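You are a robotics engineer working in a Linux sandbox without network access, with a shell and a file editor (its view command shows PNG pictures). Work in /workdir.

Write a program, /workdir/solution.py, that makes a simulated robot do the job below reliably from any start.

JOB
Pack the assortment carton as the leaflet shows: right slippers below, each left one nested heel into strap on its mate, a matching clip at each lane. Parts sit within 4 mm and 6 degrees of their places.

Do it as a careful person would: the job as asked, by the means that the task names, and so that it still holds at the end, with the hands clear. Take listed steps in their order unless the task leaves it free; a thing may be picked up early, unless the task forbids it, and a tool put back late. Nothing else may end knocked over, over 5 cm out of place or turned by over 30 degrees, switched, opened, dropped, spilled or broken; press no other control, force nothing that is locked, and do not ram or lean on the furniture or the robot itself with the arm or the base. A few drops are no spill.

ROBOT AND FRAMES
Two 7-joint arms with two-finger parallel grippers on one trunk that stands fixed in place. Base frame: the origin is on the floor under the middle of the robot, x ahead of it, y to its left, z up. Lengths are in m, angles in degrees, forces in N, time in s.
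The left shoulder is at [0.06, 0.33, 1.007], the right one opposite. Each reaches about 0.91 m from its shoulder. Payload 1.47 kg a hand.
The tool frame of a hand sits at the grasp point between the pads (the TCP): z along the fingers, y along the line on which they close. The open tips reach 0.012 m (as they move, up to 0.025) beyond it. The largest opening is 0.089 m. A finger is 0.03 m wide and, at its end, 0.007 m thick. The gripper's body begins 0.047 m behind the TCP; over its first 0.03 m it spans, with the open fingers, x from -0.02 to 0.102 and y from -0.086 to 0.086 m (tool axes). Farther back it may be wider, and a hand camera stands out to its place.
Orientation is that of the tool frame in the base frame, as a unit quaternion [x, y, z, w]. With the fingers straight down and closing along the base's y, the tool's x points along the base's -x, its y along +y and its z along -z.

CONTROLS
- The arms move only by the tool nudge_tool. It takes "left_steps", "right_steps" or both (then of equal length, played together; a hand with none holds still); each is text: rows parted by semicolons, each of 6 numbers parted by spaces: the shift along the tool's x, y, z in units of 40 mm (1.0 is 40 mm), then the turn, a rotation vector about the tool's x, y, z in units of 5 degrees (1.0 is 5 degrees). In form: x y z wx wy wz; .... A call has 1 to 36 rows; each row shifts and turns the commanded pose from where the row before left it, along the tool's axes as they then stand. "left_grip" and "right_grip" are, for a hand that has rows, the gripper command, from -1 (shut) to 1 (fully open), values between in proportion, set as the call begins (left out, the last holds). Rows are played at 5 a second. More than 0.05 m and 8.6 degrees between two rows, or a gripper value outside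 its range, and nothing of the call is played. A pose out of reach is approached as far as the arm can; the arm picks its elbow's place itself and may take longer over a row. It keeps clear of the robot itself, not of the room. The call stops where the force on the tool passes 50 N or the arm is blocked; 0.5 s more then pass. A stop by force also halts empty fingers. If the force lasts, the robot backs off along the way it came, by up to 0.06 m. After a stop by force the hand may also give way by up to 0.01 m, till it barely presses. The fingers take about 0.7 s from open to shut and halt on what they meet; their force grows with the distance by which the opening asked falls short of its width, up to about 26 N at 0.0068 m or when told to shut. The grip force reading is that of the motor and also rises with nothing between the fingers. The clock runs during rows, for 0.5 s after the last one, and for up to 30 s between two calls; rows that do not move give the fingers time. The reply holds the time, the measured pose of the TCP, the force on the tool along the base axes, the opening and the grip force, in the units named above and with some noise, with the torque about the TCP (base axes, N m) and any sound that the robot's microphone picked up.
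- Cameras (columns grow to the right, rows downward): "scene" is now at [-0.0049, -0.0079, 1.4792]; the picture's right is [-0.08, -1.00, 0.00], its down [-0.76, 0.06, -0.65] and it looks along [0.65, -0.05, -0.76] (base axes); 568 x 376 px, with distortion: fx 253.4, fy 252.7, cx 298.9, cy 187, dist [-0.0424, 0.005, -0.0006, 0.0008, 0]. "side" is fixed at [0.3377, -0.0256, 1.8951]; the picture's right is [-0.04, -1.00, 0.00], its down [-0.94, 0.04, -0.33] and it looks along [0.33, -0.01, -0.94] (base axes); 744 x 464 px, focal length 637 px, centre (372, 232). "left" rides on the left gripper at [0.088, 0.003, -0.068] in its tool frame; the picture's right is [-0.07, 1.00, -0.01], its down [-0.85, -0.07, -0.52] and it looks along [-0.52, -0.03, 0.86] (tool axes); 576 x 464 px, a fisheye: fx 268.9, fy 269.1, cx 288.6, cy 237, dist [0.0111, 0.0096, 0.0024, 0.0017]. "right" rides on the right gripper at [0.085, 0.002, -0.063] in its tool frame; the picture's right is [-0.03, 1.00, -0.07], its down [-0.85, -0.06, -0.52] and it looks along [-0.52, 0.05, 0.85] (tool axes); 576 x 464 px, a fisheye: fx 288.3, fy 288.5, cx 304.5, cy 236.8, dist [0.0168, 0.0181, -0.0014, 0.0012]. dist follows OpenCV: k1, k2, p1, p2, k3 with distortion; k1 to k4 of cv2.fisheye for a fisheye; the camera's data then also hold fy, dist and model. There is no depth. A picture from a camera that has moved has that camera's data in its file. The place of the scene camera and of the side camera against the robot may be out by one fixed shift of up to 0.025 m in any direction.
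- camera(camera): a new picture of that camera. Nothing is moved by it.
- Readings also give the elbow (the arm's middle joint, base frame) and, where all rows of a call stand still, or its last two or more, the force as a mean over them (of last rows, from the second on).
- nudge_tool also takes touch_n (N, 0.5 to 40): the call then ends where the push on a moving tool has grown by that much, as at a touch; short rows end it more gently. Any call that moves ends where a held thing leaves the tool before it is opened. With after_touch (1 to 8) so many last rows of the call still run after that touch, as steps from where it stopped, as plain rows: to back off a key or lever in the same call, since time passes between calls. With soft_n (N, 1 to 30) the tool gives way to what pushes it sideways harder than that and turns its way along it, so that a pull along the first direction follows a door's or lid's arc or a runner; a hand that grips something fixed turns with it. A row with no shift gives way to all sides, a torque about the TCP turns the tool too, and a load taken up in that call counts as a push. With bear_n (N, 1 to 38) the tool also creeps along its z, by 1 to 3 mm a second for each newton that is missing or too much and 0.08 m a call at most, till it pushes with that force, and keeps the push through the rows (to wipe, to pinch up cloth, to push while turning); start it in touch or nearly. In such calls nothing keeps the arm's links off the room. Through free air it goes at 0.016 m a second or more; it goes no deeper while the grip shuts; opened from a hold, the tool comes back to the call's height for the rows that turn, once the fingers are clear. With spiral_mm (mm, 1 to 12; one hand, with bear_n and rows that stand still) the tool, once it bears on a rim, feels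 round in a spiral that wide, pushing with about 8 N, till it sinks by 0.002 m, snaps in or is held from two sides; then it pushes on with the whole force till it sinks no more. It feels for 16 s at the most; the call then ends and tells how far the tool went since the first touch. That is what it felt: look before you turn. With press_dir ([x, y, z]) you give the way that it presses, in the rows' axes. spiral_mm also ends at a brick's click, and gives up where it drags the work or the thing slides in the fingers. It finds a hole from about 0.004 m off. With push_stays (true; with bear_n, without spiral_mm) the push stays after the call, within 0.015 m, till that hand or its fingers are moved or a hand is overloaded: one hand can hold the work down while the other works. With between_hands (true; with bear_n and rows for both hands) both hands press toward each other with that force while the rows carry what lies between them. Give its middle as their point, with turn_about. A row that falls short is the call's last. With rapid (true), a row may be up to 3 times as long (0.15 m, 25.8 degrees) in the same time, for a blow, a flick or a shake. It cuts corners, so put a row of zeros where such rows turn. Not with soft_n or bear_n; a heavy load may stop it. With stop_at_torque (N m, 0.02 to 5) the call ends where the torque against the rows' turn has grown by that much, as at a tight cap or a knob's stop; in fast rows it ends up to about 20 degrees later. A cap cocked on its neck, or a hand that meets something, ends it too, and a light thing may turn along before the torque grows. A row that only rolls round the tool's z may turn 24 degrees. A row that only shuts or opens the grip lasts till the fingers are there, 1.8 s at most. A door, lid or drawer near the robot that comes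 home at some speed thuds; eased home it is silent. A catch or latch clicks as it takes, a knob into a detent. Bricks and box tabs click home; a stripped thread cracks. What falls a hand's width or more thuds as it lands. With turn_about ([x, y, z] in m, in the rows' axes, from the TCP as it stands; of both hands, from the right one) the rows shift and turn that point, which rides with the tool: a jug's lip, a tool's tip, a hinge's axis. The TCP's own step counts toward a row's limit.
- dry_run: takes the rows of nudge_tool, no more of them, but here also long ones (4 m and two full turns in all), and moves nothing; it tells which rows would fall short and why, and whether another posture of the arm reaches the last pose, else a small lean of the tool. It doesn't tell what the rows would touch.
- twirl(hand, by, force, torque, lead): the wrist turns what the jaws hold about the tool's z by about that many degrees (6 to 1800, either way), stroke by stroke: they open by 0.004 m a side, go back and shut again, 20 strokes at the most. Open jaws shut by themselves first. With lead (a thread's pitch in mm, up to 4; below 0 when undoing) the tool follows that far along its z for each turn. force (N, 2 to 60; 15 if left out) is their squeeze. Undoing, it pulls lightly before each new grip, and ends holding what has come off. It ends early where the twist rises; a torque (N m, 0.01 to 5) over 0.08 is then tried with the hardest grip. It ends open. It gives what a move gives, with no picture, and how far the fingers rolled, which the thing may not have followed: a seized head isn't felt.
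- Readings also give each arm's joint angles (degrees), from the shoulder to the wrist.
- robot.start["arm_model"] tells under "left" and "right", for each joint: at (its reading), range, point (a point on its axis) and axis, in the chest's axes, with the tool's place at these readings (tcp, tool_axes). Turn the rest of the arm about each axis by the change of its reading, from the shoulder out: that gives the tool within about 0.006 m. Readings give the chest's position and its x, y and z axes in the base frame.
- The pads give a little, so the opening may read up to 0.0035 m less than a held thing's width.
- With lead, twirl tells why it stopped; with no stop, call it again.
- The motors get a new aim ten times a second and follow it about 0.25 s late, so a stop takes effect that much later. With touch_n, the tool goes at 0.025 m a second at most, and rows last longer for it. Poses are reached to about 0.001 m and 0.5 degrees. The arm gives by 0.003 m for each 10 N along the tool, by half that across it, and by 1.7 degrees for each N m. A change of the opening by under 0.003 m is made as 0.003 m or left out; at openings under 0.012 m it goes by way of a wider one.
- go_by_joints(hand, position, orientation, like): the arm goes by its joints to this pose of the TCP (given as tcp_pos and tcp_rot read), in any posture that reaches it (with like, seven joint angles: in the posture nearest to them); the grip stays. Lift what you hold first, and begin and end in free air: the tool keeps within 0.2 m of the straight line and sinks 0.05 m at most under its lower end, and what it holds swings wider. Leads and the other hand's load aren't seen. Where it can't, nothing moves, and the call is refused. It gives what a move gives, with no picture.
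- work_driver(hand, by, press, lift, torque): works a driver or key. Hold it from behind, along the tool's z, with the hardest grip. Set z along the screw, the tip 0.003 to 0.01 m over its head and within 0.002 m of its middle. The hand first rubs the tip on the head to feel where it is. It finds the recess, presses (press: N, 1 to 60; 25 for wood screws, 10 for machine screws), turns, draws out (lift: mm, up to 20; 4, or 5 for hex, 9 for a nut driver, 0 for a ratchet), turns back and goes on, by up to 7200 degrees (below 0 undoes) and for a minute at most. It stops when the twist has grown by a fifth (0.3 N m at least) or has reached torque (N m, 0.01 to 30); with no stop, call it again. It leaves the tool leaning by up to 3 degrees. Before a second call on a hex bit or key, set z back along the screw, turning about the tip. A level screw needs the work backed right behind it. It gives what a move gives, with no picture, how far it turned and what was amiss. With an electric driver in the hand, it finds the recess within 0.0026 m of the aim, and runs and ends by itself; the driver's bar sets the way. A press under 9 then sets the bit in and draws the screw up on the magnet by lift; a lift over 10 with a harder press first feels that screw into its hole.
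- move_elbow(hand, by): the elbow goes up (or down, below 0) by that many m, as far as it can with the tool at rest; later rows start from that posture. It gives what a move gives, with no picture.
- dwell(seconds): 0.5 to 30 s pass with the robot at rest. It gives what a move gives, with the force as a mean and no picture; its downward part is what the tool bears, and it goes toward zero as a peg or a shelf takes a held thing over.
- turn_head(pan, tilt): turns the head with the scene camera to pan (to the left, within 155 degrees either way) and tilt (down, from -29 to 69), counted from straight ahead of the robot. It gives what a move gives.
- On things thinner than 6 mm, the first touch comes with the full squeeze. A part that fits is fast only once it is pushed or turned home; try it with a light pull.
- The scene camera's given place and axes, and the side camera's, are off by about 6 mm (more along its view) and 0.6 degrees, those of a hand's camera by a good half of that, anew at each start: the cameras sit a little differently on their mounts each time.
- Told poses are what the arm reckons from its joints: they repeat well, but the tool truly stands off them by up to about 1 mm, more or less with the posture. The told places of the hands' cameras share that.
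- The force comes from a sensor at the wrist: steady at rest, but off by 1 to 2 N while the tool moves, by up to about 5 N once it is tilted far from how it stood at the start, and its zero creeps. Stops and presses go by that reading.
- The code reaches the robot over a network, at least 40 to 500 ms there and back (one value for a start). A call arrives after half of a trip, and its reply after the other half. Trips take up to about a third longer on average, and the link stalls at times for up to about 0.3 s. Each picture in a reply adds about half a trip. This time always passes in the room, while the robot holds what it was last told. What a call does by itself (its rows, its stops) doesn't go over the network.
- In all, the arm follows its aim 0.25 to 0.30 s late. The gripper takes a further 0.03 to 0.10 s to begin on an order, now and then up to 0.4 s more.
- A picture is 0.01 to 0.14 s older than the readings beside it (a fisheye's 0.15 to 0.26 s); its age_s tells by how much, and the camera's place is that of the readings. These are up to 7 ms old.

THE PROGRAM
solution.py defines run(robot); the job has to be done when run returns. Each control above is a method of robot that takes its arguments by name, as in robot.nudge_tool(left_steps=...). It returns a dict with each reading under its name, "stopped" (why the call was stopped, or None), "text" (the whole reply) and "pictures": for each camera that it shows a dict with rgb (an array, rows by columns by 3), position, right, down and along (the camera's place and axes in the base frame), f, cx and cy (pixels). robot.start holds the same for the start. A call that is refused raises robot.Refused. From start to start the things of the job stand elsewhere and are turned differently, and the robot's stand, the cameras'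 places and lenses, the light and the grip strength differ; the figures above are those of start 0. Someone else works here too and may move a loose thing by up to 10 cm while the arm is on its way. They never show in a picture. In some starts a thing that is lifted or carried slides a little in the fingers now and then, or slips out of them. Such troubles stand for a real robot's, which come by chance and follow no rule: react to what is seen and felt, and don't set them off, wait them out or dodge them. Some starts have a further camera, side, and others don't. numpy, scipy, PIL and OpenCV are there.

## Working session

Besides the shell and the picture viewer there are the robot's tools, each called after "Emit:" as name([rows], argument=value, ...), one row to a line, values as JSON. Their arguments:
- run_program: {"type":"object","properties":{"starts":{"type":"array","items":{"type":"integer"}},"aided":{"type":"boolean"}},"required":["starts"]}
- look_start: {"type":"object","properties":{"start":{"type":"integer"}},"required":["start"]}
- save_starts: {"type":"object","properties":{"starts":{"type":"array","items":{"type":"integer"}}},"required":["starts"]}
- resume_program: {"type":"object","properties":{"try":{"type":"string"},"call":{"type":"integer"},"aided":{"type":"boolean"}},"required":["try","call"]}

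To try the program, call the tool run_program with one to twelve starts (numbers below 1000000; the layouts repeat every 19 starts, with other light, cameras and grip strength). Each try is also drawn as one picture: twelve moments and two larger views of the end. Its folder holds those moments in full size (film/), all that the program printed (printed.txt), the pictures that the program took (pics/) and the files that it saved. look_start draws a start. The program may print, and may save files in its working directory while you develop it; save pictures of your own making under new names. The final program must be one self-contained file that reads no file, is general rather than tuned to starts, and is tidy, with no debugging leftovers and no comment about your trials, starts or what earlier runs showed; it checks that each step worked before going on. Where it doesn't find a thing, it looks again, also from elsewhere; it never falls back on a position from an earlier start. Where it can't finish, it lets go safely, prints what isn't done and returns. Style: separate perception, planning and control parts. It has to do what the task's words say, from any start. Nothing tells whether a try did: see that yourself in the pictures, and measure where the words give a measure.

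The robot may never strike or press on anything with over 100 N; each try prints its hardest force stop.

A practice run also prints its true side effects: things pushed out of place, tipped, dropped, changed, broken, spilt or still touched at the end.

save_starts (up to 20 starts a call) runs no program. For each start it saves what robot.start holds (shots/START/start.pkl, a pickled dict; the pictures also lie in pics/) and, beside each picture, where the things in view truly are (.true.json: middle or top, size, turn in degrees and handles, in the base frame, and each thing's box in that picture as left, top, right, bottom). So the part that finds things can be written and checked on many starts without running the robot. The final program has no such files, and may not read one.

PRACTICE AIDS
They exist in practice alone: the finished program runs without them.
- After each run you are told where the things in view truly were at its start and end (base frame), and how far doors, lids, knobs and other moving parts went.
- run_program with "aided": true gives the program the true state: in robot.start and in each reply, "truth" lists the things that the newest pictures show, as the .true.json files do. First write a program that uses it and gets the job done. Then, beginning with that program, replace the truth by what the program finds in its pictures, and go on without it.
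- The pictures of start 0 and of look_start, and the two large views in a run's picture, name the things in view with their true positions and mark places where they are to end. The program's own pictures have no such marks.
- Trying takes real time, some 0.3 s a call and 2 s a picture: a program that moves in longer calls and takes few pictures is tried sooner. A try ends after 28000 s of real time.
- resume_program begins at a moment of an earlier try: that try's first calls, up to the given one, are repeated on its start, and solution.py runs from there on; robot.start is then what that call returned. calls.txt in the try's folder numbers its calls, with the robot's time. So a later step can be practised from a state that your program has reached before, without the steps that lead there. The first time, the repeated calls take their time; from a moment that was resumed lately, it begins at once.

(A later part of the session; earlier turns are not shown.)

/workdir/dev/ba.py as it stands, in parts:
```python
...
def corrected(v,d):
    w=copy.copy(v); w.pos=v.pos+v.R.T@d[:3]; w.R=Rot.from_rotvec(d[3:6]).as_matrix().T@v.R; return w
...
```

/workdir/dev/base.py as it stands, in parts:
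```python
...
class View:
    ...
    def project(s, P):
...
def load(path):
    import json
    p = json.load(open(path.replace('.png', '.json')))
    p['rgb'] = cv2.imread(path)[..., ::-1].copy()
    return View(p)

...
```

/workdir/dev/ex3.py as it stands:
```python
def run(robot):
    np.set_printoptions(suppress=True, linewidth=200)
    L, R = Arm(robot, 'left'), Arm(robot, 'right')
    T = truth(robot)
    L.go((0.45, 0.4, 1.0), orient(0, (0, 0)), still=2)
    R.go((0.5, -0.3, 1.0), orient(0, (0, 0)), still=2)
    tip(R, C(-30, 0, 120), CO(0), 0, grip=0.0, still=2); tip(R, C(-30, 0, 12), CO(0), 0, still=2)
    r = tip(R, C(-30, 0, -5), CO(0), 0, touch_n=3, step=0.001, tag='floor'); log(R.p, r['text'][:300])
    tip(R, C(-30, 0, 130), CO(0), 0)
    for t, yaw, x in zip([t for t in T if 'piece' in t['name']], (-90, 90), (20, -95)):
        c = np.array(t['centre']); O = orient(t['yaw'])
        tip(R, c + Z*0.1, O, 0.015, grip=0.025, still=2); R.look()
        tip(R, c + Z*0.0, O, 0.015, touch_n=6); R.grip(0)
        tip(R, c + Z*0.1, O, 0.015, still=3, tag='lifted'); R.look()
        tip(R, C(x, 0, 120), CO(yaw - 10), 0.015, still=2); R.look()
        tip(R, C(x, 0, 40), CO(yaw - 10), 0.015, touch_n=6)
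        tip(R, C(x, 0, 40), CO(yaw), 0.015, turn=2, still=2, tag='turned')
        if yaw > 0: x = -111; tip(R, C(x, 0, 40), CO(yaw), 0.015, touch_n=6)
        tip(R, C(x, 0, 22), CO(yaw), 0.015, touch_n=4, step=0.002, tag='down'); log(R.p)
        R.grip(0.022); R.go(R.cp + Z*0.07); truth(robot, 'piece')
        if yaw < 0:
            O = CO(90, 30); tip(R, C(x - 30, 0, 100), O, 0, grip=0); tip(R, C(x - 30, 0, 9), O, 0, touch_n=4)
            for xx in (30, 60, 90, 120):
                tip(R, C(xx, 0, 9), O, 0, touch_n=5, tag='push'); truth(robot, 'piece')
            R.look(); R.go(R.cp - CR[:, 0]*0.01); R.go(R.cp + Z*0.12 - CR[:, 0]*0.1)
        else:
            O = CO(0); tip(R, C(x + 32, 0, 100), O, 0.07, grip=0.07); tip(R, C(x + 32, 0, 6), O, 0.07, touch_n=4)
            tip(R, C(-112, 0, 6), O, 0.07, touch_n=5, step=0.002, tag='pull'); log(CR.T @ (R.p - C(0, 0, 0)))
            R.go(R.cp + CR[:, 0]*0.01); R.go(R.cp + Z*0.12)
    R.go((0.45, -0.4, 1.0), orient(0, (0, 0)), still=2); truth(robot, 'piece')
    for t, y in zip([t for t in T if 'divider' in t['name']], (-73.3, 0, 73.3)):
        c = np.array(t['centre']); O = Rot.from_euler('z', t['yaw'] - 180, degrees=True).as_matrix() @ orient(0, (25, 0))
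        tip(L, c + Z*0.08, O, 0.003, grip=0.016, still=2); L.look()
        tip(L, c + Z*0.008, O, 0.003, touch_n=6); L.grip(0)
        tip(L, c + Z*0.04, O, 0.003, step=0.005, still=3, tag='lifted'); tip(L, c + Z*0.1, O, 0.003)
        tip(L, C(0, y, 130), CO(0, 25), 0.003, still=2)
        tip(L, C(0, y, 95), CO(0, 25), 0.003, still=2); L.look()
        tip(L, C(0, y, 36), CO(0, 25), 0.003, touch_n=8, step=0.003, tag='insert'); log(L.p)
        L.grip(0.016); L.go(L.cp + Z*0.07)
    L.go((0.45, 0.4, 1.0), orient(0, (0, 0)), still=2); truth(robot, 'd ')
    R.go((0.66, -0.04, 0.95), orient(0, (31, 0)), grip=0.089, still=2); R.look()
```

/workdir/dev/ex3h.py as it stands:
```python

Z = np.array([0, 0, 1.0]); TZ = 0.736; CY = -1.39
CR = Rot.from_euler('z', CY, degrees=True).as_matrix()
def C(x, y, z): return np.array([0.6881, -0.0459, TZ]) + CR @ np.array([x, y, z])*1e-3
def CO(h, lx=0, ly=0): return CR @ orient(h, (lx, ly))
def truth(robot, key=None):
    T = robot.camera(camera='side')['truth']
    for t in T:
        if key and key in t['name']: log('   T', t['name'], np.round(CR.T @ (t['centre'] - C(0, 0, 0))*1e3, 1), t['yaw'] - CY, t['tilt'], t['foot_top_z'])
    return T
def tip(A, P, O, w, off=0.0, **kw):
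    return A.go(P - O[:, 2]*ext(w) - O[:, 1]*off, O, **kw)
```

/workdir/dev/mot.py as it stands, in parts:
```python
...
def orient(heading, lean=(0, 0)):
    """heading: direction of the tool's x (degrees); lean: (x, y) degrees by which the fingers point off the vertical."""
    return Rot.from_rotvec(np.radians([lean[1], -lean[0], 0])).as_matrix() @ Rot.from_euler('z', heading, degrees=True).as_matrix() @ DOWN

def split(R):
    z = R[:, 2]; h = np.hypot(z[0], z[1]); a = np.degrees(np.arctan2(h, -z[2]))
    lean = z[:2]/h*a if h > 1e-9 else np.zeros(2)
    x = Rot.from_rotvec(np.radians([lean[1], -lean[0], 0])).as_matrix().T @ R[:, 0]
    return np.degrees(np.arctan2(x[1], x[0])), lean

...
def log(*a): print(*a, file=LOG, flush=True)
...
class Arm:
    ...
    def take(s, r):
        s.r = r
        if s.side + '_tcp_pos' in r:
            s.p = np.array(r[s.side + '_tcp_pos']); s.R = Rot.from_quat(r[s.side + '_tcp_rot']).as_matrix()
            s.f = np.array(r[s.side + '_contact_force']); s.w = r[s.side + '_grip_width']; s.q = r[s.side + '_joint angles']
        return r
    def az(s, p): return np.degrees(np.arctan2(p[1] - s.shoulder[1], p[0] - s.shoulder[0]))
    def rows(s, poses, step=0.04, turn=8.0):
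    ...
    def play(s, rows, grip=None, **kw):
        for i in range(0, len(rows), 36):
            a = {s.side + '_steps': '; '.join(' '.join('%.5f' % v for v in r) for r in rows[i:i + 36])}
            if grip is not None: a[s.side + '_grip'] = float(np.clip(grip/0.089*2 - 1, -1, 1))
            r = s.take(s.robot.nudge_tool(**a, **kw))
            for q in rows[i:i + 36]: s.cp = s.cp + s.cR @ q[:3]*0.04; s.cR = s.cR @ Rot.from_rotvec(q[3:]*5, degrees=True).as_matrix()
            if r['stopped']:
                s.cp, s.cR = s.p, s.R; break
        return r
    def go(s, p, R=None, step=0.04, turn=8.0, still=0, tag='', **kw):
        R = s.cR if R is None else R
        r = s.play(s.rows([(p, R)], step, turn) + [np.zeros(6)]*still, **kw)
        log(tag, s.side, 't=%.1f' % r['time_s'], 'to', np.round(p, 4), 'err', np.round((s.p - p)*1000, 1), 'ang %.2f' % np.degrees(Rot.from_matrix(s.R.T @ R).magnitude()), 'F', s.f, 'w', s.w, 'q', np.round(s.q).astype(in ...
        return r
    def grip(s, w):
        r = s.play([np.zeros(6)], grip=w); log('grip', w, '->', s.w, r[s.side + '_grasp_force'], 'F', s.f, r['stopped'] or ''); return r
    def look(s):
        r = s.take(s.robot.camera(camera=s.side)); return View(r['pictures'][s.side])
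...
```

```bash
cd /workdir; cut -c1-210 $(ls -d runs/* | tail -1)/log.txt | sed 's/  */ /g; s/stopped in row//'; tail -1 $(ls -d runs/* | tail -1)/calls.txt
```

```text
 left t=6.5 to [0.45 0.4 1. ] err [-0.3 0.7 -0.9] ang 0.34 F [ 0. -0.1 0.3] w 0.0888 q [ 26 -18 -33 127 -10 69 -2] 
 right t=12.5 to [ 0.5 -0.3 1. ] err [ 0.4 0.6 -0.4] ang 0.36 F [ 0.3 -0.2 0. ] w 0.0888 q [ 34 -7 -29 119 -4 68 7] 
 right t=15.6 to [ 0.6581 -0.0452 0.8802] err [0.9 0.6 0. ] ang 0.16 F [0.5 0. 0.2] w 0.0 q [ 38 45 -21 68 16 69 19] 
 right t=17.6 to [ 0.6581 -0.0452 0.7722] err [0.4 0.6 0.2] ang 0.19 F [0.5 0.1 0. ] w 0.0 q [ 38 53 -18 73 17 57 18] 
floor right t=21.2 to [ 0.6581 -0.0452 0.7552] err [0.9 1. 8.9] ang 0.27 F [ 0.5 -0.3 1. ] w 0.0 q [ 38 54 -20 73 19 56 17]  13 (right hand): the force on the tool changed by as much as wa
[ 0.659 -0.0442 0.7641] time_s: 21.2
left_tcp_pos: [0.4497, 0.4002, 0.9989]
left_tcp_rot: [1.0, -0.002, -0.002, 0.002]
left_contact_force: [0.0, -0.3, -0.2]
left_ft_torque: [0.03, 0.0, 0.0]
left_grip_width: 0.0888
left_grasp_force: 0.1
left_joint angles: [26.2, -18.2, -32.6, 127.0, -10.2, 69.0, -1.6]
left_elbow: [0.0281, 0
 right t=23.1 to [ 0.6581 -0.0452 0.8902] err [-0. 0.1 -0.3] ang 0.26 F [0.1 0.1 0.5] w 0.0 q [ 38 45 -21 67 16 71 19] 
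 right t=25.7 to [ 0.682 -0.245 0.8839] err [-0.2 -0.9 -0.4] ang 0.32 F [ 0.5 -0.1 0.1] w 0.0248 q [ 26 38 -25 81 16 65 -1] 
 right t=31.3 to [ 0.682 -0.245 0.7839] err [-0.4 -0.8 -0.1] ang 0.27 F [0.6 0.1 0.3] w 0.0248 q [ 24 45 -22 86 19 53 -2] 
grip 0 -> 0.0152 26.1 F [0.2 0.2 0.5] 
lifted right t=35.3 to [ 0.682 -0.245 0.8839] err [ 0. -0.4 0.7] ang 0.27 F [ 0.4 0. -0.2] w 0.0148 q [ 25 37 -24 81 15 65 0] 
 right t=39.9 to [ 0.7081 -0.0464 0.8809] err [ 0.2 -0.4 0.1] ang 0.29 F [ 0.6 -0.1 0.2] w 0.0148 q [ 34 64 -34 36 30 85 116] 
 right t=44.5 to [ 0.7081 -0.0464 0.8009] err [-0.3 -0.2 18.2] ang 0.33 F [0.6 0. 1.4] w 0.0148 q [ 37 65 -33 47 31 74 114]  2 (right hand): the force on the tool changed by as much as was a
turned right t=47.1 to [ 0.7081 -0.0464 0.8009] err [ 1.8 -0.2 16.8] ang 1.43 F [-3. -2.9 20. ] w 0.016 q [ 36 65 -32 46 29 74 106] 
down right t=48.7 to [ 0.7081 -0.0464 0.7829] err [ 1.1 0.1 34.6] ang 0.58 F [-0.2 -0.2 1.8] w 0.0152 q [ 36 66 -31 45 29 75 106]  3 (right hand): the force on the tool changed by as much a
[ 0.7092 -0.0463 0.8175]
grip 0.022 -> 0.022 0.1 F [ 0.6 -0.1 0.2] 
 right t=51.6 to [ 0.7092 -0.0463 0.8875] err [-1. -0.8 0.1] ang 0.81 F [0.5 0. 0.4] w 0.022 q [ 33 64 -31 35 27 85 107] 
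 T slotted end piece [21.9 1.4 59. ] -90.61 13 [0.74, 0.85]
 T slotted end piece [ -3.2 -245.2 23. ] 4.39 0 [0.736, 0.782]
 right t=58.6 to [ 0.666 -0.0454 0.8569] err [-1.4 -1.1 -0.2] ang 1.13 F [1. 0.1 1.9] w 0.0 q [ 40 32 -15 104 -20 20 -43] 
 right t=63.2 to [ 0.666 -0.0454 0.7659] err [-1.6 -1.2 -0.4] ang 0.87 F [1.2 0. 1.7] w 0.0 q [ 41 43 -17 103 -22 10 -38] 
push right t=65.8 to [ 0.706 -0.0463 0.7659] err [-1.9 -0.4 -0.8] ang 0.82 F [1.4 0.1 1.6] w 0.0 q [ 36 48 -14 94 -17 14 -44] 
 T slotted end piece [57.9 -0.7 12. ] -91.61 90 [0.74, 0.755]
 T slotted end piece [ -3.2 -245.2 23. ] 4.39 0 [0.736, 0.782]
push right t=68.7 to [ 0.736 -0.0471 0.7659] err [-1. -0.2 -0.6] ang 0.82 F [1.2 0.1 1.7] w 0.0 q [ 33 52 -11 85 -16 17 -48] 
 T slotted end piece [86.9 0. 12. ] -88.61 90 [0.74, 0.755]
 T slotted end piece [ -3.2 -245.2 23. ] 4.39 0 [0.736, 0.782]
push right t=71.8 to [ 0.766 -0.0478 0.7659] err [-3.3 0.5 -0.3] ang 0.82 F [0.6 0. 1.4] w 0.0 q [ 30 57 -9 76 -15 21 -50]  1 (right hand): the force on the tool changed by as much as was 
 T slotted end piece [114.9 0.7 12. ] -89.61 90 [0.74, 0.756]
 T slotted end piece [ -3.2 -245.2 23. ] 4.39 0 [0.736, 0.782]
push right t=74.0 to [ 0.796 -0.0485 0.7659] err [-33.3 1.8 -0.6] ang 0.82 F [-0.9 0.4 2. ] w 0.0 q [ 30 57 -9 76 -15 22 -50]  1 (right hand): the force on the tool changed by as much a
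 T slotted end piece [114.9 0.7 12. ] -89.61 90 [0.74, 0.755]
 T slotted end piece [ -3.2 -245.2 23. ] 4.39 0 [0.736, 0.782]
 right t=76.6 to [ 0.7527 -0.0465 0.7653] err [ 0.4 -1.1 0.1] ang 0.15 F [ 0.9 -0.2 1.2] w 0.0 q [ 31 55 -10 79 -16 20 -49] 
 right t=78.6 to [ 0.6527 -0.044 0.8853] err [ 0.1 -0.9 0.2] ang 0.08 F [ 0.7 -0.1 1.7] w 0.0 q [ 40 27 -14 106 -21 23 -43] 
 right t=83.0 to [ 0.679 -0.291 0.8839] err [ 0.5 -0.9 0.8] ang 0.25 F [ 0.2 -0.3 0.2] w 0.0248 q [ 20 35 -21 84 13 63 -7] 
 right t=88.7 to [ 0.679 -0.291 0.7839] err [ 0.2 -1. 0.9] ang 0.27 F [ 0.4 -0.3 0.3] w 0.0248 q [ 18 43 -18 88 16 51 -9] 
grip 0 -> 0.0152 25.9 F [ 0.5 -0.4 0.4] 
lifted right t=92.4 to [ 0.679 -0.291 0.8839] err [ 0.4 -0.7 1. ] ang 0.36 F [ 0.6 -0.2 -0.2] w 0.0152 q [ 18 35 -20 84 12 63 -7] 
 right t=96.5 to [ 0.5931 -0.0436 0.8809] err [-0.3 -0.8 0.4] ang 0.25 F [ 0.6 -0.1 -0.1] w 0.0148 q [ 31 31 -3 90 2 60 -52] 
 right t=101.0 to [ 0.5931 -0.0436 0.8009] err [ 0.7 -0.1 18.8] ang 0.58 F [0.2 0.1 1.3] w 0.0148 q [ 31 36 -3 92 2 53 -51]  2 (right hand): the force on the tool changed by as much as was 
turned right t=103.6 to [ 0.5931 -0.0436 0.8009] err [ 3. 0.2 17.5] ang 1.94 F [-7.3 -4.3 24.8] w 0.0168 q [ 29 35 -1 93 1 50 -59] 
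 right t=105.0 to [ 0.5771 -0.0432 0.8009] err [19. -0.2 17.4] ang 2.06 F [ 0.3 -0.9 0.8] w 0.0152 q [ 29 35 -1 94 0 50 -59]  1 (right hand): the force on the tool changed by as much as w
down right t=106.8 to [ 0.5771 -0.0432 0.7829] err [18.8 -0.1 35.4] ang 1.94 F [ 0.6 -0.1 0.1] w 0.0148 q [ 29 35 -1 94 0 50 -59]  4 (right hand): the force on the tool changed by as much 
[ 0.5959 -0.0433 0.8183]
grip 0.022 -> 0.022 0.0 F [ 0.6 -0.2 0.1] 
 right t=109.6 to [ 0.5959 -0.0433 0.8883] err [ 0.1 -1. -0.4] ang 0.08 F [ 0.2 -0.3 0. ] w 0.022 q [ 28 30 0 90 0 59 -59] 
 T slotted end piece [112.9 0.6 12. ] -89.61 90 [0.74, 0.755]
 T slotted end piece [-91.1 -1.3 59. ] 88.39 13 [0.74, 0.85]
 right t=113.7 to [ 0.6091 -0.044 0.8544] err [ 1. -0.9 0. ] ang 0.38 F [0.3 0.1 0.6] w 0.07 q [ 38 36 -14 87 10 58 23] 
 right t=115.5 to [ 0.6091 -0.044 0.7604] err [ 0.8 0.1 84.9] ang 0.48 F [0.5 0.2 1.4] w 0.0696 q [ 38 37 -14 87 10 57 23]  1 (right hand): the force on the tool changed by as much as was 
pull right t=117.3 to [ 0.5761 -0.0432 0.7604] err [33.4 -1.1 84.9] ang 0.48 F [0.7 1. 1.8] w 0.07 q [ 38 36 -14 87 10 57 23]  4 (right hand): the force on the tool changed by as much as wa
[-0.07861568 -0.00030713 0.1093 ]
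 right t=118.5 to [ 0.6195 -0.0445 0.8453] err [-0.2 -0.3 0.1] ang 0.11 F [0.1 0.6 2.6] w 0.07 q [ 38 38 -14 84 10 58 23] 
 right t=120.3 to [ 0.6195 -0.0445 0.9653] err [ 0. -0.5 0. ] ang 0.23 F [ 0.2 -0.2 0.1] w 0.07 q [ 37 33 -14 73 8 75 24] 
 right t=123.7 to [ 0.45 -0.4 1. ] err [-0.3 0.2 0. ] ang 0.41 F [ 0.7 -0.1 0.2] w 0.07 q [ 23 -18 -30 127 -9 69 -2] 
 T slotted end piece [112.9 0.6 12. ] -89.61 90 [0.74, 0.755]
 T slotted end piece [-91.1 -2.3 59. ] 88.39 13 [0.74, 0.85]
 left t=127.6 to [0.7068 0.2098 0.8721] err [-1.6 -0.7 -1.2] ang 0.19 F [ 0.4 0.2 -0.2] w 0.016 q [ 29 29 -20 105 20 23 -13] 
 left t=132.1 to [0.7068 0.2098 0.8001] err [-1.9 -1. -1.5] ang 0.22 F [ 0.3 0. -0.4] w 0.016 q [ 26 37 -15 106 26 15 -18] 
grip 0 -> 0.0028 22.8 F [ 0.2 -0.2 -0.2] 
lifted left t=136.6 to [0.7068 0.2098 0.8321] err [-1.5 -1.2 -1.6] ang 0.22 F [ 0.3 0.1 -0.4] w 0.0028 q [ 28 34 -18 106 24 19 -16] 
 left t=138.2 to [0.7068 0.2098 0.8921] err [-1. -0.6 -1.6] ang 0.22 F [ 0.4 0.2 -0.5] w 0.0028 q [ 31 28 -22 104 20 26 -13] 
 left t=141.4 to [ 0.676 -0.1189 0.8881] err [-2.7 -1. 1.7] ang 0.49 F [0.2 2.4 2.7] w 0.0028 q [ 56 54 -30 62 11 48 35] 
 left t=143.0 to [ 0.676 -0.1189 0.8531] err [-2.6 -1.8 2.5] ang 0.55 F [0.9 0.8 3.2] w 0.0028 q [ 56 56 -29 64 11 44 36] 
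insert left t=145.4 to [ 0.676 -0.1189 0.7941] err [-2.5 -2.6 61.3] ang 0.69 F [ 0.2 -0.2 0.9] w 0.0028 q [ 56 56 -29 64 11 43 36]  4 (left hand): the force on the tool changed by as much 
[ 0.6735 -0.1215 0.8554]
grip 0.016 -> 0.016 0.1 F [ 0.3 0.5 -0.3] 
 left t=148.3 to [ 0.6735 -0.1215 0.9254] err [ 0.6 1.9 -0.3] ang 0.69 F [ 0.3 0.2 -0.4] w 0.016 q [ 55 52 -29 59 9 53 35] 
 left t=151.3 to [0.7018 0.1838 0.8721] err [-1.4 2. 1.2] ang 0.60 F [ 0.2 0.3 -0.5] w 0.016 q [ 32 29 -20 105 18 24 -8] 
 left t=155.8 to [0.7018 0.1838 0.8001] err [-1.3 2.4 1.1] ang 0.60 F [ 0.3 0.2 -0.2] w 0.016 q [ 28 37 -15 106 21 15 -11] 
grip 0 -> 0.0028 22.5 F [ 0.3 0.5 -0.2] 
lifted left t=160.2 to [0.7018 0.1838 0.8321] err [-1.5 1.8 1.3] ang 0.60 F [ 0.4 0.4 -0.5] w 0.0028 q [ 30 33 -17 106 19 19 -10] 
 left t=161.6 to [0.7018 0.1838 0.8921] err [-0.7 2.6 0.4] ang 0.72 F [ 0.4 0.4 -0.4] w 0.0028 q [ 34 28 -22 104 17 26 -8] 
 left t=164.3 to [ 0.6778 -0.0456 0.8881] err [-0.5 1.7 -0.5] ang 0.33 F [ 0.1 0.4 -0.5] w 0.0028 q [ 55 44 -29 81 8 39 30] 
 left t=165.8 to [ 0.6778 -0.0456 0.8531] err [0.8 2. 2.2] ang 0.64 F [1.3 0.3 3.3] w 0.0028 q [ 55 47 -29 81 11 36 29] 
insert left t=168.9 to [ 0.6778 -0.0456 0.7941] err [ 1.2 1.9 52.9] ang 0.21 F [0.8 0.8 1. ] w 0.0028 q [ 55 48 -29 82 11 34 29]  7 (left hand): the force on the tool changed by as much as 
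[ 0.679 -0.0437 0.847 ]
grip 0.016 -> 0.016 0.1 F [ 0.4 0.4 -0.4] 
 left t=171.7 to [ 0.679 -0.0437 0.917 ] err [-1.3 -0.4 -0.1] ang 0.71 F [ 0.3 0.2 -0.4] w 0.016 q [ 56 42 -30 78 9 43 30] 
 left t=174.2 to [0.6968 0.1578 0.8721] err [-2.8 -0.2 0.6] ang 0.69 F [ 0.4 0.4 -0.2] w 0.016 q [ 35 29 -21 105 15 23 -3] 
 left t=178.8 to [0.6968 0.1578 0.8001] err [-3.1 1.1 1. ] ang 0.69 F [ 0.4 0.5 -0.4] w 0.016 q [ 32 37 -17 106 20 15 -7] 
grip 0 -> 0.0028 23.0 F [ 0.5 0.5 -0.4] 
lifted left t=183.1 to [0.6968 0.1578 0.8321] err [-2.8 0.4 0.4] ang 0.69 F [ 0.4 0.5 -0.4] w 0.0028 q [ 34 34 -19 106 18 18 -6] 
 left t=184.5 to [0.6968 0.1578 0.8921] err [-2.7 0.7 0.2] ang 0.72 F [ 0.6 0.4 -0.3] w 0.0028 q [ 36 28 -23 104 14 26 -3] 
 left t=186.8 to [0.6796 0.0276 0.8881] err [-1.8 -0.8 -0.6] ang 0.53 F [ 0.4 0.3 -0.5] w 0.0028 q [ 54 37 -31 93 10 33 23] 
 left t=188.3 to [0.6796 0.0276 0.8531] err [-2.1 -0.2 0.1] ang 0.74 F [0.3 0.3 0.7] w 0.0028 q [ 52 40 -29 94 11 29 23] 
insert left t=191.8 to [0.6796 0.0276 0.7941] err [-0.4 1.2 44. ] ang 0.61 F [0.5 0.5 0.1] w 0.0028 q [ 52 41 -28 94 11 27 23]  9 (left hand): the force on the tool changed by as much as was
[0.6792 0.0288 0.8381]
grip 0.016 -> 0.016 0.1 F [ 0.4 0.6 -0.3] 
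 left t=194.6 to [0.6792 0.0288 0.9081] err [-1.6 -0.5 -0.7] ang 0.14 F [ 0.4 0.8 -0.5] w 0.016 q [ 54 35 -31 92 8 35 24] 
 left t=198.3 to [0.45 0.4 1. ] err [-0.6 -0.1 0.8] ang 0.16 F [0.2 0.4 0. ] w 0.016 q [ 41 -22 -45 127 -16 70 4] 
 T slotted end piece [112. -1.4 12. ] -89.61 90 [0.74, 0.755]
 T slotted end piece [-109.6 -20.8 61. ] 89.39 14 [0.74, 0.854]
 T card divider [ -3.4 -30.2 61. ] 177.39 104 [0.755, 0.838]
 T card divider [-2.1 39.9 52. ] 179.39 103 [0.755, 0.82]
 T card divider [ -3.8 111.8 42. ] 179.39 104 [0.755, 0.801]
 right t=202.6 to [ 0.66 -0.04 0.95] err [ 0. -0.2 1. ] ang 0.39 F [ 1.1 -0.1 1.7] w 0.0888 q [ 42 23 -15 102 -16 30 41] 
96 203.0 s camera
```

```bash
cd /workdir && cat > /tmp/t.py <<'E'
import sys; sys.path.insert(0,'dev')
from meas import *
run='runs/004_start0'; d=np.load(run+'/d_right.npy'); V=[corrected(load(f),d) for f in sorted(glob.glob(run+'/pics/*_right.png'))[-6:]]
CR=Rot.from_euler('z',-1.39,degrees=True).as_matrix(); c=np.array([.6881,-.0459,.8047])
np.set_printoptions(linewidth=200)
u=np.arange(-6,2.1,.5); print(u)
for k,ax,sg,h in ((2,0,-1,140.05),(3,0,-1,140.05),(1,1,1,148.8),(4,1,-1,148.8)):
    U,W=np.meshgrid(sg*(h+u),np.arange(-40,40.)); P=np.stack([U,W,0*U] if ax==0 else [W,U,0*U],-1)*1e-3@CR.T+c
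    px=V[k].project(P).astype(np.float32); print(k,cv2.remap(V[k].rgb,px[...,0],px[...,1],cv2.INTER_CUBIC)[...,0].mean(0).astype(int))
E
python3 /tmp/t.py
python3 - <<'E'
s=open('dev/mot.py').read()
s=s.replace("            if r['stopped']:\n                s.cp, s.cR = s.p, s.R; break\n","            if r['stopped'] or np.linalg.norm(s.f) < 5: s.cp, s.cR = s.p, s.R\n            if r['stopped']: break\n")
i=s.index("        log(tag"); j=s.index("        return r",i)
s=s[:i]+"""        if fine and not r['stopped']:
            e = np.round((s.p - p)*1000, 1); r = s.play(s.rows([(p, R)]) + [np.zeros(6)]); tag = tag and tag + str(e)
        if tag: log(tag, s.side[0], 't=%.0f' % r['time_s'], 'err', np.round((s.p - p)*1000, 1), 'a%.2f' % np.degrees(Rot.from_matrix(s.R.T @ R).magnitude()), 'F', s.f, 'w', s.w, (r['stopped'] or '').split(': ')[-1][:30], {k: v for k, v in r.items() if not k.startswith(('left', 'right', 'chest', 'head', 'truth', 'pictures', 'text', 'time', 'stopped'))} or '')
"""+s[j:]
s=s.replace("tag='', **kw","tag='', fine=False, **kw")
open('dev/mot.py','w').write(s)
s=open('dev/ex3.py').read()
s=s.replace("yaw - 10","yaw - 22").replace("; log(R.p, r['text'][:300])","").replace("; log(R.p)","").replace("; log(L.p)","").replace("(20, -95)","(20, -60)")
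s=s.replace("grip=0.025, still=2)","grip=0.025, still=2, fine=True, tag='above')").replace("grip=0.016, still=2)","grip=0.016, still=2, fine=True)").replace("0.003, still=2); L.look()","0.003, still=2, fine=True, tag='over'); L.look()")
s=s.replace("tip(R, C(x, 0, 40), CO(yaw), 0.015, turn=2, still=2, tag='turned')","for dy in (8, 5, 3, 0): tip(R, C(x, 0, 33), CO(yaw - dy), 0.015, turn=2, still=2, tag='turned')")
s=s.replace("C(x, 0, 40), CO(yaw), 0.015, touch_n=6)","C(x, 0, 33), CO(yaw), 0.015, touch_n=6, tag='slide')").replace("(30, 60, 90, 120)","(30, 120)").replace(", 9), O",", 9.5), O")
open('dev/ex3.py','w').write(s)
E
cat dev/base.py dev/mot.py dev/ex3h.py dev/ex3.py > solution.py
cat > lg <<'E'
#!/bin/bash
d=$(ls -d /workdir/runs/*_start${1:-*} | tail -1); cut -c1-${2:-170} $d/log.txt | sed 's/  */ /g'
E
chmod +x lg
```

```text
[-6.  -5.5 -5.  -4.5 -4.  -3.5 -3.  -2.5 -2.  -1.5 -1.  -0.5  0.   0.5  1.   1.5  2. ]
2 [ 66  68  68  66  66  88 133 161 164 162 161 151 120  98  93  93  93]
3 [0 0 0 0 0 0 0 0 0 0 0 0 0 0 0 0 0]
1 [111 110 110 111 121 140 163 180 187 188 176 143 100  68  55  50  52]
4 [ 75  75  73  74  82 101 127 146 153 153 144 118  80  45  27  21  22]
```

Emit:
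run_program(starts=[0], aided=true)

```text
start 0: the program ran to its end; ended at 240 s after 106 calls; force stops 0; side effects: none; picture: runs/007_start0/film.png
truly, at the start (base frame, m): slotted end piece middle [0.682, -0.245, 0.759], turned -1.0 degrees; slotted end piece middle [0.679, -0.291, 0.759], turned 3.0 degrees; card divider middle [0.717, 0.208, 0.77], turned 170.0 degrees; card divider middle [0.712, 0.182, 0.77], turned 170.0 degrees; card divider middle [0.707, 0.156, 0.77], turned 170.0 degrees; small pink right-foot slipper middle [0.841, 0.352, 0.759], turned 7.0 degrees; small pink left-foot slipper middle [0.743, 0.322, 0.759], turned 169.0 degrees; pink size clip middle [0.712, -0.343, 0.749], turned 15.0 degrees; small green right-foot slipper middle [0.831, -0.468, 0.759], turned 14.0 degrees; small green left-foot slipper middle [0.665, 0.34, 0.759], turned -1.0 degrees; green size clip middle [0.519, -0.34, 0.749], turned -4.0 degrees; small blue right-foot slipper middle [0.723, -0.505, 0.759], turned 178.0 degrees; small blue left-foot slipper middle [0.567, 0.353, 0.759], turned -17.0 degrees; blue size clip middle [0.767, -0.336, 0.749], turned 2.0 degrees; small white right-foot slipper middle [0.633, -0.444, 0.759], turned -12.0 degrees; small white left-foot slipper middle [0.538, -0.449, 0.759], turned -23.0 degrees
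truly, at the end (base frame, m): slotted end piece middle [0.818, -0.05, 0.763], turned -91.0 degrees; slotted end piece middle [0.56, -0.044, 0.763], turned 89.0 degrees; card divider middle [0.687, -0.12, 0.769], turned 179.0 degrees; card divider middle [0.689, -0.047, 0.769], turned 179.0 degrees; card divider middle [0.69, 0.026, 0.769], turned 178.0 degrees; small pink right-foot slipper middle [0.841, 0.352, 0.759], turned 7.0 degrees; small pink left-foot slipper middle [0.743, 0.322, 0.759], turned 169.0 degrees; pink size clip middle [0.712, -0.343, 0.749], turned 15.0 degrees; small green right-foot slipper middle [0.831, -0.468, 0.759], turned 14.0 degrees; small green left-foot slipper middle [0.665, 0.34, 0.759], turned -1.0 degrees; green size clip middle [0.519, -0.34, 0.749], turned -4.0 degrees; small blue right-foot slipper middle [0.723, -0.505, 0.759], turned 178.0 degrees; small blue left-foot slipper middle [0.567, 0.353, 0.759], turned -17.0 degrees; blue size clip middle [0.767, -0.336, 0.749], turned 2.0 degrees; small white right-foot slipper middle [0.633, -0.444, 0.759], turned -12.0 degrees; small white left-foot slipper middle [0.538, -0.449, 0.759], turned -23.0 degrees
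```

```bash
cd /workdir && ./lg
```

```text
floor r t=21 err [-0.3 -0.1 8.7] a0.15 F [0.7 0. 0.9] w 0.0 the force on the tool changed 
above[0.9 0. 0.5] r t=27 err [ 0. 0.4 -0.6] a0.23 F [ 0.5 -0.2 0.6] w 0.0248 
grip 0 -> 0.0148 26.0 F [0.5 0. 0.2] 
lifted r t=36 err [ 0.2 0.1 -0. ] a0.22 F [ 0.2 -0.1 0. ] w 0.0148 
turned r t=49 err [ 0.3 -0.1 0.6] a0.12 F [ 0.7 -0.1 0. ] w 0.0148 
turned r t=51 err [-0.5 -0.4 -0.4] a0.50 F [ 0.5 -0.8 0.4] w 0.0148 
turned r t=53 err [ 0.6 -0.2 0.4] a0.27 F [ 1.2 -2.4 0. ] w 0.0152 
turned r t=54 err [-0.3 -0.1 0.6] a0.37 F [ 1.8 -2.5 0.1] w 0.0152 
down r t=56 err [-0.3 -0.3 9.4] a0.28 F [ 0.3 -0.3 -0.4] w 0.0152 the force on the tool changed 
grip 0.022 -> 0.022 0.0 F [0.6 0. 0.2] 
 T slotted end piece [20.9 0.4 27. ] -89.61 0 [0.74, 0.786]
 T slotted end piece [ -3.2 -245.2 23. ] 4.39 0 [0.736, 0.782]
push r t=73 err [-0. 0.6 0.1] a0.43 F [1. 0.3 1.7] w 0.0 
 T slotted end piece [46.9 1. 28. ] -90.61 14 [0.74, 0.788]
 T slotted end piece [ -3.2 -245.2 23. ] 4.39 0 [0.736, 0.782]
push r t=78 err [-5. 0.5 0.5] a0.36 F [-2.9 -0.3 3.4] w 0.0 the force on the tool changed 
 T slotted end piece [129.9 0.1 27. ] -89.61 0 [0.74, 0.786]
 T slotted end piece [ -3.2 -245.2 23. ] 4.39 0 [0.736, 0.782]
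above[-0.6 0.5 1.4] r t=89 err [-1.1 -0.5 0.4] a0.26 F [ 0.3 -0.3 0.2] w 0.0248 
grip 0 -> 0.0152 25.7 F [ 0.2 -0.1 0. ] 
lifted r t=98 err [0.4 0.2 0.4] a0.29 F [ 0. -0.4 -0.3] w 0.0152 
turned r t=110 err [0.4 0. 0.5] a0.44 F [ 0.5 0. -0.2] w 0.0148 
turned r t=112 err [ 0.4 -0.5 0.1] a0.45 F [ 0.3 -0.2 0.2] w 0.0148 
turned r t=113 err [-0.6 -0.7 0.1] a0.18 F [ 0.5 -0.1 -0.1] w 0.0148 
turned r t=115 err [ 0.2 0.5 -0. ] a0.40 F [ 0.1 0. -0.1] w 0.0148 
slide r t=118 err [-0.3 -0.1 0.3] a0.24 F [ 0.5 -0.2 0.1] w 0.0148 
down r t=120 err [0.5 0.2 4.8] a0.24 F [ 0.5 -0.2 0.8] w 0.0148 the force on the tool changed 
grip 0.022 -> 0.022 0.1 F [ 0.2 -0.3 0.5] 
 T slotted end piece [128.9 0. 27. ] -89.61 0 [0.74, 0.786]
 T slotted end piece [-110.1 -0.8 27. ] 90.39 0 [0.74, 0.786]
pull r t=137 err [2.6 0.3 0.5] a0.26 F [ 1.2 -0.4 -0.1] w 0.0696 the force on the tool changed 
[-0.10944058 0.00034533 0.0249 ]
 T slotted end piece [126. -1. 27.] -89.61 0 [0.74, 0.786]
 T slotted end piece [-132.1 -1.3 27. ] 90.39 0 [0.74, 0.786]
grip 0 -> 0.0028 22.8 F [ 0.3 0.3 -0.3] 
lifted l t=158 err [-0. 0.1 0.2] a0.41 F [ 0.3 0.3 -0.5] w 0.0028 
over[-0. -0.1 0.4] l t=165 err [-0. 0.1 -0. ] a0.16 F [ 0.2 0.3 -0.3] w 0.0028 
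insert l t=171 err [ 1.4 -0.3 4.6] a0.23 F [-1.8 1.9 5.9] w 0.0028 
grip 0.016 -> 0.016 0.0 F [ 0.5 0.3 -0.3] 
grip 0 -> 0.0028 22.3 F [ 0.4 0.5 -0.2] 
lifted l t=187 err [-0.5 0.2 0.2] a0.44 F [ 0.3 0.4 -0.4] w 0.0028 
over[-0.7 0.4 -0.1] l t=194 err [0.6 0.3 0.4] a0.20 F [ 0.4 0.6 -0.3] w 0.0028 
insert l t=200 err [ 0.5 -0.9 4. ] a0.16 F [-0.3 1.1 5.9] w 0.0028 
grip 0.016 -> 0.016 0.0 F [ 0.4 0.8 -0.1] 
grip 0 -> 0.0028 22.9 F [ 0.2 0.4 -0.3] 
lifted l t=216 err [ 0.1 -0.1 0.3] a0.37 F [ 0.4 0.3 -0.5] w 0.0028 
over[-0.5 -0.6 0.4] l t=223 err [-0.3 -0.3 -0.7] a0.47 F [ 0.4 0.6 -0.4] w 0.0028 
insert l t=228 err [ 0.1 -0.8 5.1] a0.31 F [0. 1. 3.3] w 0.0028 
grip 0.016 -> 0.016 0.1 F [ 0.4 0.5 -0.2] 
 T slotted end piece [130. -0.9 27. ] -89.61 0 [0.74, 0.786]
 T slotted end piece [-128.1 -1.2 27. ] 90.39 0 [0.74, 0.786]
 T card divider [ 0.7 -74.1 33. ] 180.39 0 [0.74, 0.797]
 T card divider [ 0.9 -1.1 33. ] 180.39 0 [0.74, 0.797]
 T card divider [ 0.2 71.9 33. ] 179.39 0 [0.74, 0.797]
```

```bash
cd /workdir
cat > dev/ex4.py <<'E'

def Rz(a): return Rot.from_euler('z', a, degrees=True).as_matrix()
def run(robot):
    np.set_printoptions(suppress=True, linewidth=200)
    L, R = Arm(robot, 'left'), Arm(robot, 'right')
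    def get(n):
        t = [t for t in truth(robot, n) if n in t['name']][0]; c = np.array(t['centre']); c[2] = t['foot_top_z'][0]; return c, Rz(t['yaw'])
    def show(A, n):
        A.look()
        for t in A.r['truth']:
            if n in t['name']: log('   T', t['name'][6:], np.round(CR.T @ (t['centre'] - C(0, 0, 0))*1e3, 1), round(t['yaw'] - CY), t['tilt'], t['foot_top_z'], 'in hand', np.round(A.R.T @ (t['centre'] - A.p)*1e3, 1))
    def pick(A, c, Y, h, lean=(0, 0), p=(0, 31.5, 18)):
        P = c + Y @ np.array(p)*1e-3; O = Y @ orient(h, lean)
        tip(A, P + Z*0.08, O, 0.054, grip=0.072); tip(A, P, O, 0.054, touch_n=5, tag='at'); A.grip(0); show(A, 'white')
        tip(A, P + Z*0.09, O, 0.054, step=0.02, still=2, tag='lifted')
    R.go((0.45, -0.2, 1.0), orient(0)); wr = get('white right'); wl = get('white left'); gr = get('green right'); pc = get('pink size'); bc = get('blue size')
    pick(R, *wr, 0); show(R, 'white right')
    tip(R, C(0, -110, 112), CO(-90), 0.054, still=2); show(R, 'white right')
    tip(R, C(0, -110, 15), CO(-90), 0.054, touch_n=3, step=0.004, tag='down'); show(R, 'white right')
    R.grip(0.066); show(R, 'white right')
    tip(R, C(30, -110, 28), CO(-90), 0.054, touch_n=4, tag='cagepush'); show(R, 'white right')
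    R.go(R.cp + Z*0.08); O = CO(-90, 30)
    tip(R, C(-25, -110, 110), O, 0, grip=0); tip(R, C(-25, -110, 36), O, 0, touch_n=3, tag='pusher'); tip(R, C(30, -110, 36), O, 0, touch_n=4, tag='push'); show(R, 'white right')
    tip(R, C(20, -110, 36), O, 0); tip(R, C(0, -110, 130), O, 0)
    pick(R, *wl, 0); show(R, 'white left')
    tip(R, C(-73, -110, 112), CO(90), 0.054, still=2); show(R, 'white left')
    tip(R, C(-73, -110, 30), CO(90), 0.054, touch_n=3, step=0.004, tag='down'); show(R, 'white')
    R.go(R.cp + Z*0.002); R.go(R.cp + CR[:, 0]*0.01, touch_n=3, step=0.002, tag='slide'); show(R, 'white')
    R.go(R.cp - Z*0.008, touch_n=2, step=0.002, tag='down'); R.grip(0.066); show(R, 'white')
    R.go(R.cp + Z*0.09, still=4); show(R, 'white')
    for (c, Y), y, n in ((pc, 110, 'pink size'), (bc, -36.7, 'blue size')):
        O = Y @ orient(0, (0, 0))
        tip(R, c + Z*0.09, O, 0.01, grip=0.022); R.look(); tip(R, c + Z*0.01, O, 0.01, touch_n=4, tag='clip'); R.grip(0); tip(R, c + Z*0.11, O, 0.01); show(R, n)
        tip(R, C(-138.4, y, 110), CO(90), 0.01); tip(R, C(-138.4, y, 85), CO(90), 0.01, still=2); show(R, n)
        for f in (4, 10, 25): tip(R, C(-138.4, y, 52), CO(90), 0.01, touch_n=f, step=0.002, tag='press'); show(R, n)
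        R.grip(0.022); R.go(R.cp + Z*0.06); show(R, n)
    c, Y = gr; O = Y @ orient(90, (45, 0)); P = c + Y @ np.array([0, -0.025, 0.017])
    tip(R, P + Z*0.08, O, 0, grip=0); tip(R, P - Z*0.008, O, 0, touch_n=3, step=0.003, tag='footbed')
    R.go(R.cp - Z*0.001 , tag='press'); R.go(R.cp - Y[:, 0]*0.025, step=0.005, tag='drag'); R.go(R.cp + Z*0.08); show(R, 'green right')
    R.go((0.45, -0.2, 1.0), orient(0)); gr = get('green right')
    pick(R, *gr, 0, (40, 0), (-8, 31.5, 27)); show(R, 'green right')
    R.go((0.66, -0.04, 0.95), orient(0, (31, 0)), still=2); show(R, 'green right')
E
cat dev/base.py dev/mot.py dev/ex3h.py dev/ex4.py > solution.py
```

```text
(no output)
```

Emit:
resume_program(try="runs/007_start0", call=106, aided=true)

```text
start 0: the program ran to its end; ended at 433 s after 98 calls; force stops 0; side effects: lane green right is still touched; picture: runs/008_start0/film.png
truly, at the start (base frame, m): slotted end piece middle [0.682, -0.245, 0.759], turned -1.0 degrees; slotted end piece middle [0.679, -0.291, 0.759], turned 3.0 degrees; card divider middle [0.717, 0.208, 0.77], turned 170.0 degrees; card divider middle [0.712, 0.182, 0.77], turned 170.0 degrees; card divider middle [0.707, 0.156, 0.77], turned 170.0 degrees; small pink right-foot slipper middle [0.841, 0.352, 0.759], turned 7.0 degrees; small pink left-foot slipper middle [0.743, 0.322, 0.759], turned 169.0 degrees; pink size clip middle [0.712, -0.343, 0.749], turned 15.0 degrees; small green right-foot slipper middle [0.831, -0.468, 0.759], turned 14.0 degrees; small green left-foot slipper middle [0.665, 0.34, 0.759], turned -1.0 degrees; green size clip middle [0.519, -0.34, 0.749], turned -4.0 degrees; small blue right-foot slipper middle [0.723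, -0.505, 0.759], turned 178.0 degrees; small blue left-foot slipper middle [0.567, 0.353, 0.759], turned -17.0 degrees; blue size clip middle [0.767, -0.336, 0.749], turned 2.0 degrees; small white right-foot slipper middle [0.633, -0.444, 0.759], turned -12.0 degrees; small white left-foot slipper middle [0.538, -0.449, 0.759], turned -23.0 degrees
truly, at the end (base frame, m): slotted end piece middle [0.814, -0.05, 0.763], turned -91.0 degrees; slotted end piece middle [0.556, -0.042, 0.763], turned 88.0 degrees; card divider middle [0.683, -0.119, 0.769], turned 178.0 degrees; card divider middle [0.685, -0.046, 0.769], turned 178.0 degrees; card divider middle [0.687, 0.027, 0.769], turned 178.0 degrees; small pink right-foot slipper middle [0.841, 0.352, 0.759], turned 7.0 degrees; small pink left-foot slipper middle [0.743, 0.322, 0.759], turned 169.0 degrees; pink size clip middle [0.549, 0.069, 0.801], turned 89.0 degrees; small green right-foot slipper middle [0.674, -0.072, 0.93], turned -7.0 degrees; small green left-foot slipper middle [0.665, 0.34, 0.759], turned -1.0 degrees; green size clip middle [0.519, -0.34, 0.749], turned -4.0 degrees; small blue right-foot slipper middle [0.705, -0.506, 0.759], turned 175.0 degrees; small blue left-foot slipper middle [0.567, 0.353, 0.759], turned -17.0 degrees; blue size clip middle [0.59, -0.135, 0.753], turned 63.0 degrees; small white right-foot slipper middle [0.634, -0.428, 0.759], turned -10.0 degrees; small white left-foot slipper middle [0.544, -0.437, 0.759], turned -25.0 degrees
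```

```bash
cd /workdir && ./lg | sed 's/-foot slipper//; s/the force on the tool changed/TOUCH/'
```

```text
 T small white right [ -45.4 -399.3 23. ] -10.61 0 [0.736, 0.782]
 T small white left [-140.3 -406.6 23. ] -21.61 0 [0.736, 0.782]
 T small green right [ 153.1 -418.5 23. ] 15.39 0 [0.736, 0.782]
 T pink size clip [ 31.1 -296.4 13. ] 16.39 0 [0.736, 0.761]
 T blue size clip [ 85.9 -288.1 13. ] 3.3899999999999997 0 [0.736, 0.761]
at r t=255 err [-0.6 -0.4 -0.7] a0.26 F [0.4 0.1 0.8] w 0.0716 
grip 0 -> 0.0368 20.2 F [-1.4 0.9 5.1] 
 T white right [ -43.5 -398.3 30. ] -9 5 [0.736, 0.795] in hand [ 2. 31. 11.8]
 T white left [-140.3 -406.6 23. ] -22 0 [0.736, 0.782] in hand [-91.8 56.4 19.1]
lifted r t=259 err [ -0.1 -0.2 -45.3] a0.26 F [0.2 0. 0.3] w 0.0 the held thing left the tool; 
 T white right [ -44.8 -384.3 23. ] -9 0 [0.736, 0.782] in hand [-1.9 16.6 61.5]
 T white right [ -44.8 -383.3 23. ] -9 0 [0.736, 0.782] in hand [273. 44.6 112.2]
down r t=270 err [-0.2 -0. -0.9] a0.27 F [0. 0.2 0.6] w 0.0 
 T white right [ -44.8 -383.3 23. ] -9 0 [0.736, 0.782] in hand [273.4 44.2 11.9]
grip 0.066 -> 0.066 0.0 F [0.1 0. 0.6] 
 T white right [ -44.8 -383.3 23. ] -9 0 [0.736, 0.782] in hand [273.5 44.4 12. ]
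cagepush r t=276 err [-0.2 0.5 0.4] a0.18 F [0.2 0.2 0.2] w 0.066 
 T white right [ -44.8 -383.3 23. ] -9 0 [0.736, 0.782] in hand [273.8 74.3 28.1]
pusher r t=284 err [-0.5 -0.4 0.6] a0.10 F [0.7 0.1 1.8] w 0.0 
push r t=287 err [-0. 0. -0.7] a0.25 F [0.8 0.3 2.1] w 0.0 
 T white right [ -44.8 -383.3 23. ] -9 0 [0.736, 0.782] in hand [273.1 71.6 -1.9]
at r t=298 err [ 0.3 0.1 -0.2] a0.37 F [ 0.2 -0.2 0.4] w 0.072 
grip 0 -> 0.0372 21.8 F [-2.4 1.6 8. ] 
 T white right [ -44.8 -383.3 23. ] -9 0 [0.736, 0.782] in hand [ 79.3 -24.3 20.2]
 T white left [-139.3 -405.6 30. ] -23 4 [0.737, 0.794] in hand [-0.4 31.1 12.7]
lifted r t=302 err [ -0.5 0.1 -45.8] a0.13 F [ 0.4 -0.1 0.1] w 0.0 the held thing left the tool; 
 T white left [-134.5 -395.5 23. ] -24 0 [0.736, 0.782] in hand [ 1.9 18.9 61.1]
 T white left [-134.6 -394.5 23. ] -24 0 [0.736, 0.782] in hand [-284.8 -60.7 112.8]
down r t=313 err [ 0.2 0.2 -1.4] a0.36 F [ 0.3 -0.2 0.7] w 0.0 
 T white right [ -44.8 -383.3 23. ] -9 0 [0.736, 0.782] in hand [-273.7 26.8 26.3]
 T white left [-134.6 -394.5 23. ] -24 0 [0.736, 0.782] in hand [-284.5 -63. 26.4]
slide r t=317 err [ 0.3 -0.5 0.2] a0.00 F [ 0. -0.2 0.4] w 0.0 
 T white right [ -44.8 -383.3 23. ] -9 0 [0.736, 0.782] in hand [-273.6 16.5 28.8]
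 T white left [-134.6 -394.5 23. ] -24 0 [0.736, 0.782] in hand [-284.4 -73.3 28.7]
down r t=320 err [-0.3 -0.1 -0.5] a0.11 F [ 0.3 -0.5 0.7] w 0.0 
grip 0.066 -> 0.066 0.1 F [ 0.3 -0.5 0.6] 
 T white right [ -44.8 -383.3 23. ] -9 0 [0.736, 0.782] in hand [-273.5 16.7 20.5]
 T white left [-134.6 -394.5 23. ] -24 0 [0.736, 0.782] in hand [-284.3 -73.1 20.4]
 T white right [ -44.8 -383.3 23. ] -9 0 [0.736, 0.782] in hand [-274.3 16.6 109.8]
 T white left [-134.6 -394.5 23. ] -24 0 [0.736, 0.782] in hand [-285. -73.2 109.8]
clip r t=333 err [-0.6 -0.4 -0.4] a0.35 F [ 0.3 -0.1 0.6] w 0.022 
grip 0 -> 0.01 25.8 F [ 0.2 -0.1 0.8] 
 T ize clip [ 32.1 -295.4 113. ] 16 0 [0.836, 0.861] in hand [ 0.7 -0.4 22.1]
 T ize clip [-136.8 109.6 88. ] 90 0 [0.811, 0.836] in hand [ 0.5 0.9 21.4]
press r t=347 err [ 0.1 0.2 10.4] a0.12 F [ 0.3 -0.1 1.2] w 0.01 TOUCH 
 T ize clip [-137.8 110.6 65. ] 90 0 [0.789, 0.814] in hand [ 0.4 0.5 22.2]
press r t=350 err [ 0.1 0.3 10.4] a0.12 F [ 0.1 -0.4 1.5] w 0.01 TOUCH 
 T ize clip [-137.8 110.6 65. ] 90 0 [0.789, 0.814] in hand [ 0.3 0.5 22.2]
press r t=352 err [0.2 1.1 9.8] a0.13 F [-6.5 -5.4 15.8] w 0.01 
 T ize clip [-137.8 111.6 65. ] 89 0 [0.788, 0.813] in hand [ 0.5 0.4 21.6]
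grip 0.022 -> 0.022 0.2 F [ 0.5 -0.2 0.6] 
 T ize clip [-137.8 111.6 65. ] 90 0 [0.789, 0.814] in hand [ 0.4 -0. 71.4]
clip r t=366 err [ 0.4 -0.5 0.2] a0.21 F [0. 0.1 0.7] w 0.022 
grip 0 -> 0.01 26.5 F [ 0.3 -0.1 0.9] 
 T ize clip [ 83.9 -289.1 111. ] 3 0 [0.834, 0.859] in hand [-1.6 0.5 22.5]
 T ize clip [-91.9 -90.4 17. ] 64 0 [0.74, 0.765] in hand [-54. 46.8 92.6]
press r t=379 err [ 0.4 0.4 15.7] a0.15 F [ 0. -0.5 1.4] w 0.0 TOUCH 
 T ize clip [-91.9 -90.4 17. ] 64 0 [0.74, 0.765] in hand [-54.3 45.8 75.5]
press r t=382 err [ 0.4 0.3 15.6] a0.09 F [-0.3 -0.3 2.1] w 0.0 TOUCH 
 T ize clip [-91.9 -90.4 17. ] 64 0 [0.74, 0.765] in hand [-54.1 45.9 75.4]
press r t=385 err [ 0.6 0.5 15.6] a0.19 F [ 0. -0.4 3.1] w 0.0 TOUCH 
 T ize clip [-91.9 -90.4 17. ] 64 0 [0.74, 0.765] in hand [-54.3 45.5 75.5]
grip 0.022 -> 0.022 0.0 F [0.4 0. 0.6] 
 T ize clip [-95.9 -91.5 17. ] 64 0 [0.74, 0.765] in hand [-54.1 42.6 135.4]
footbed r t=402 err [ 0. -0.6 7.4] a0.16 F [ 0.6 -0.4 2.9] w 0.0 TOUCH 
press r t=403 err [-0.1 0.3 0.9] a0.00 F [ 0.3 -0.1 3.9] w 0.0 
drag r t=405 err [ 1.9 -1.1 2.5] a0.11 F [3.5 0.1 7.7] w 0.0 
 T green right [ 139.3 -426.8 23. ] 8 0 [0.736, 0.782] in hand [ 23.2 -44. 83. ]
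 T small green right [ 139.3 -426.8 23. ] 8.39 0 [0.736, 0.782]
at r t=422 err [ 0.1 -0.6 0.3] a0.19 F [1. 0. 2.2] w 0.072 
grip 0 -> 0.0412 22.1 F [0. 2.1 6.4] 
 T white right [ -44.8 -383.3 23. ] -9 0 [0.736, 0.782] in hand [-133. -38.1 -80.9]
 T white left [-134.6 -394.5 23. ] -24 0 [0.736, 0.782] in hand [-202. -40.3 -139.3]
lifted r t=428 err [-0.9 -0.6 0. ] a0.17 F [ 1. -0.2 1.6] w 0.0368 
 T green right [ 132.4 -430. 116. ] 1 9 [0.819, 0.885] in hand [ 0.7 33.1 23.8]
 T green right [-13.5 -26.4 194. ] -6 6 [0.898, 0.962] in hand [ 0.6 32.6 23.8]
```

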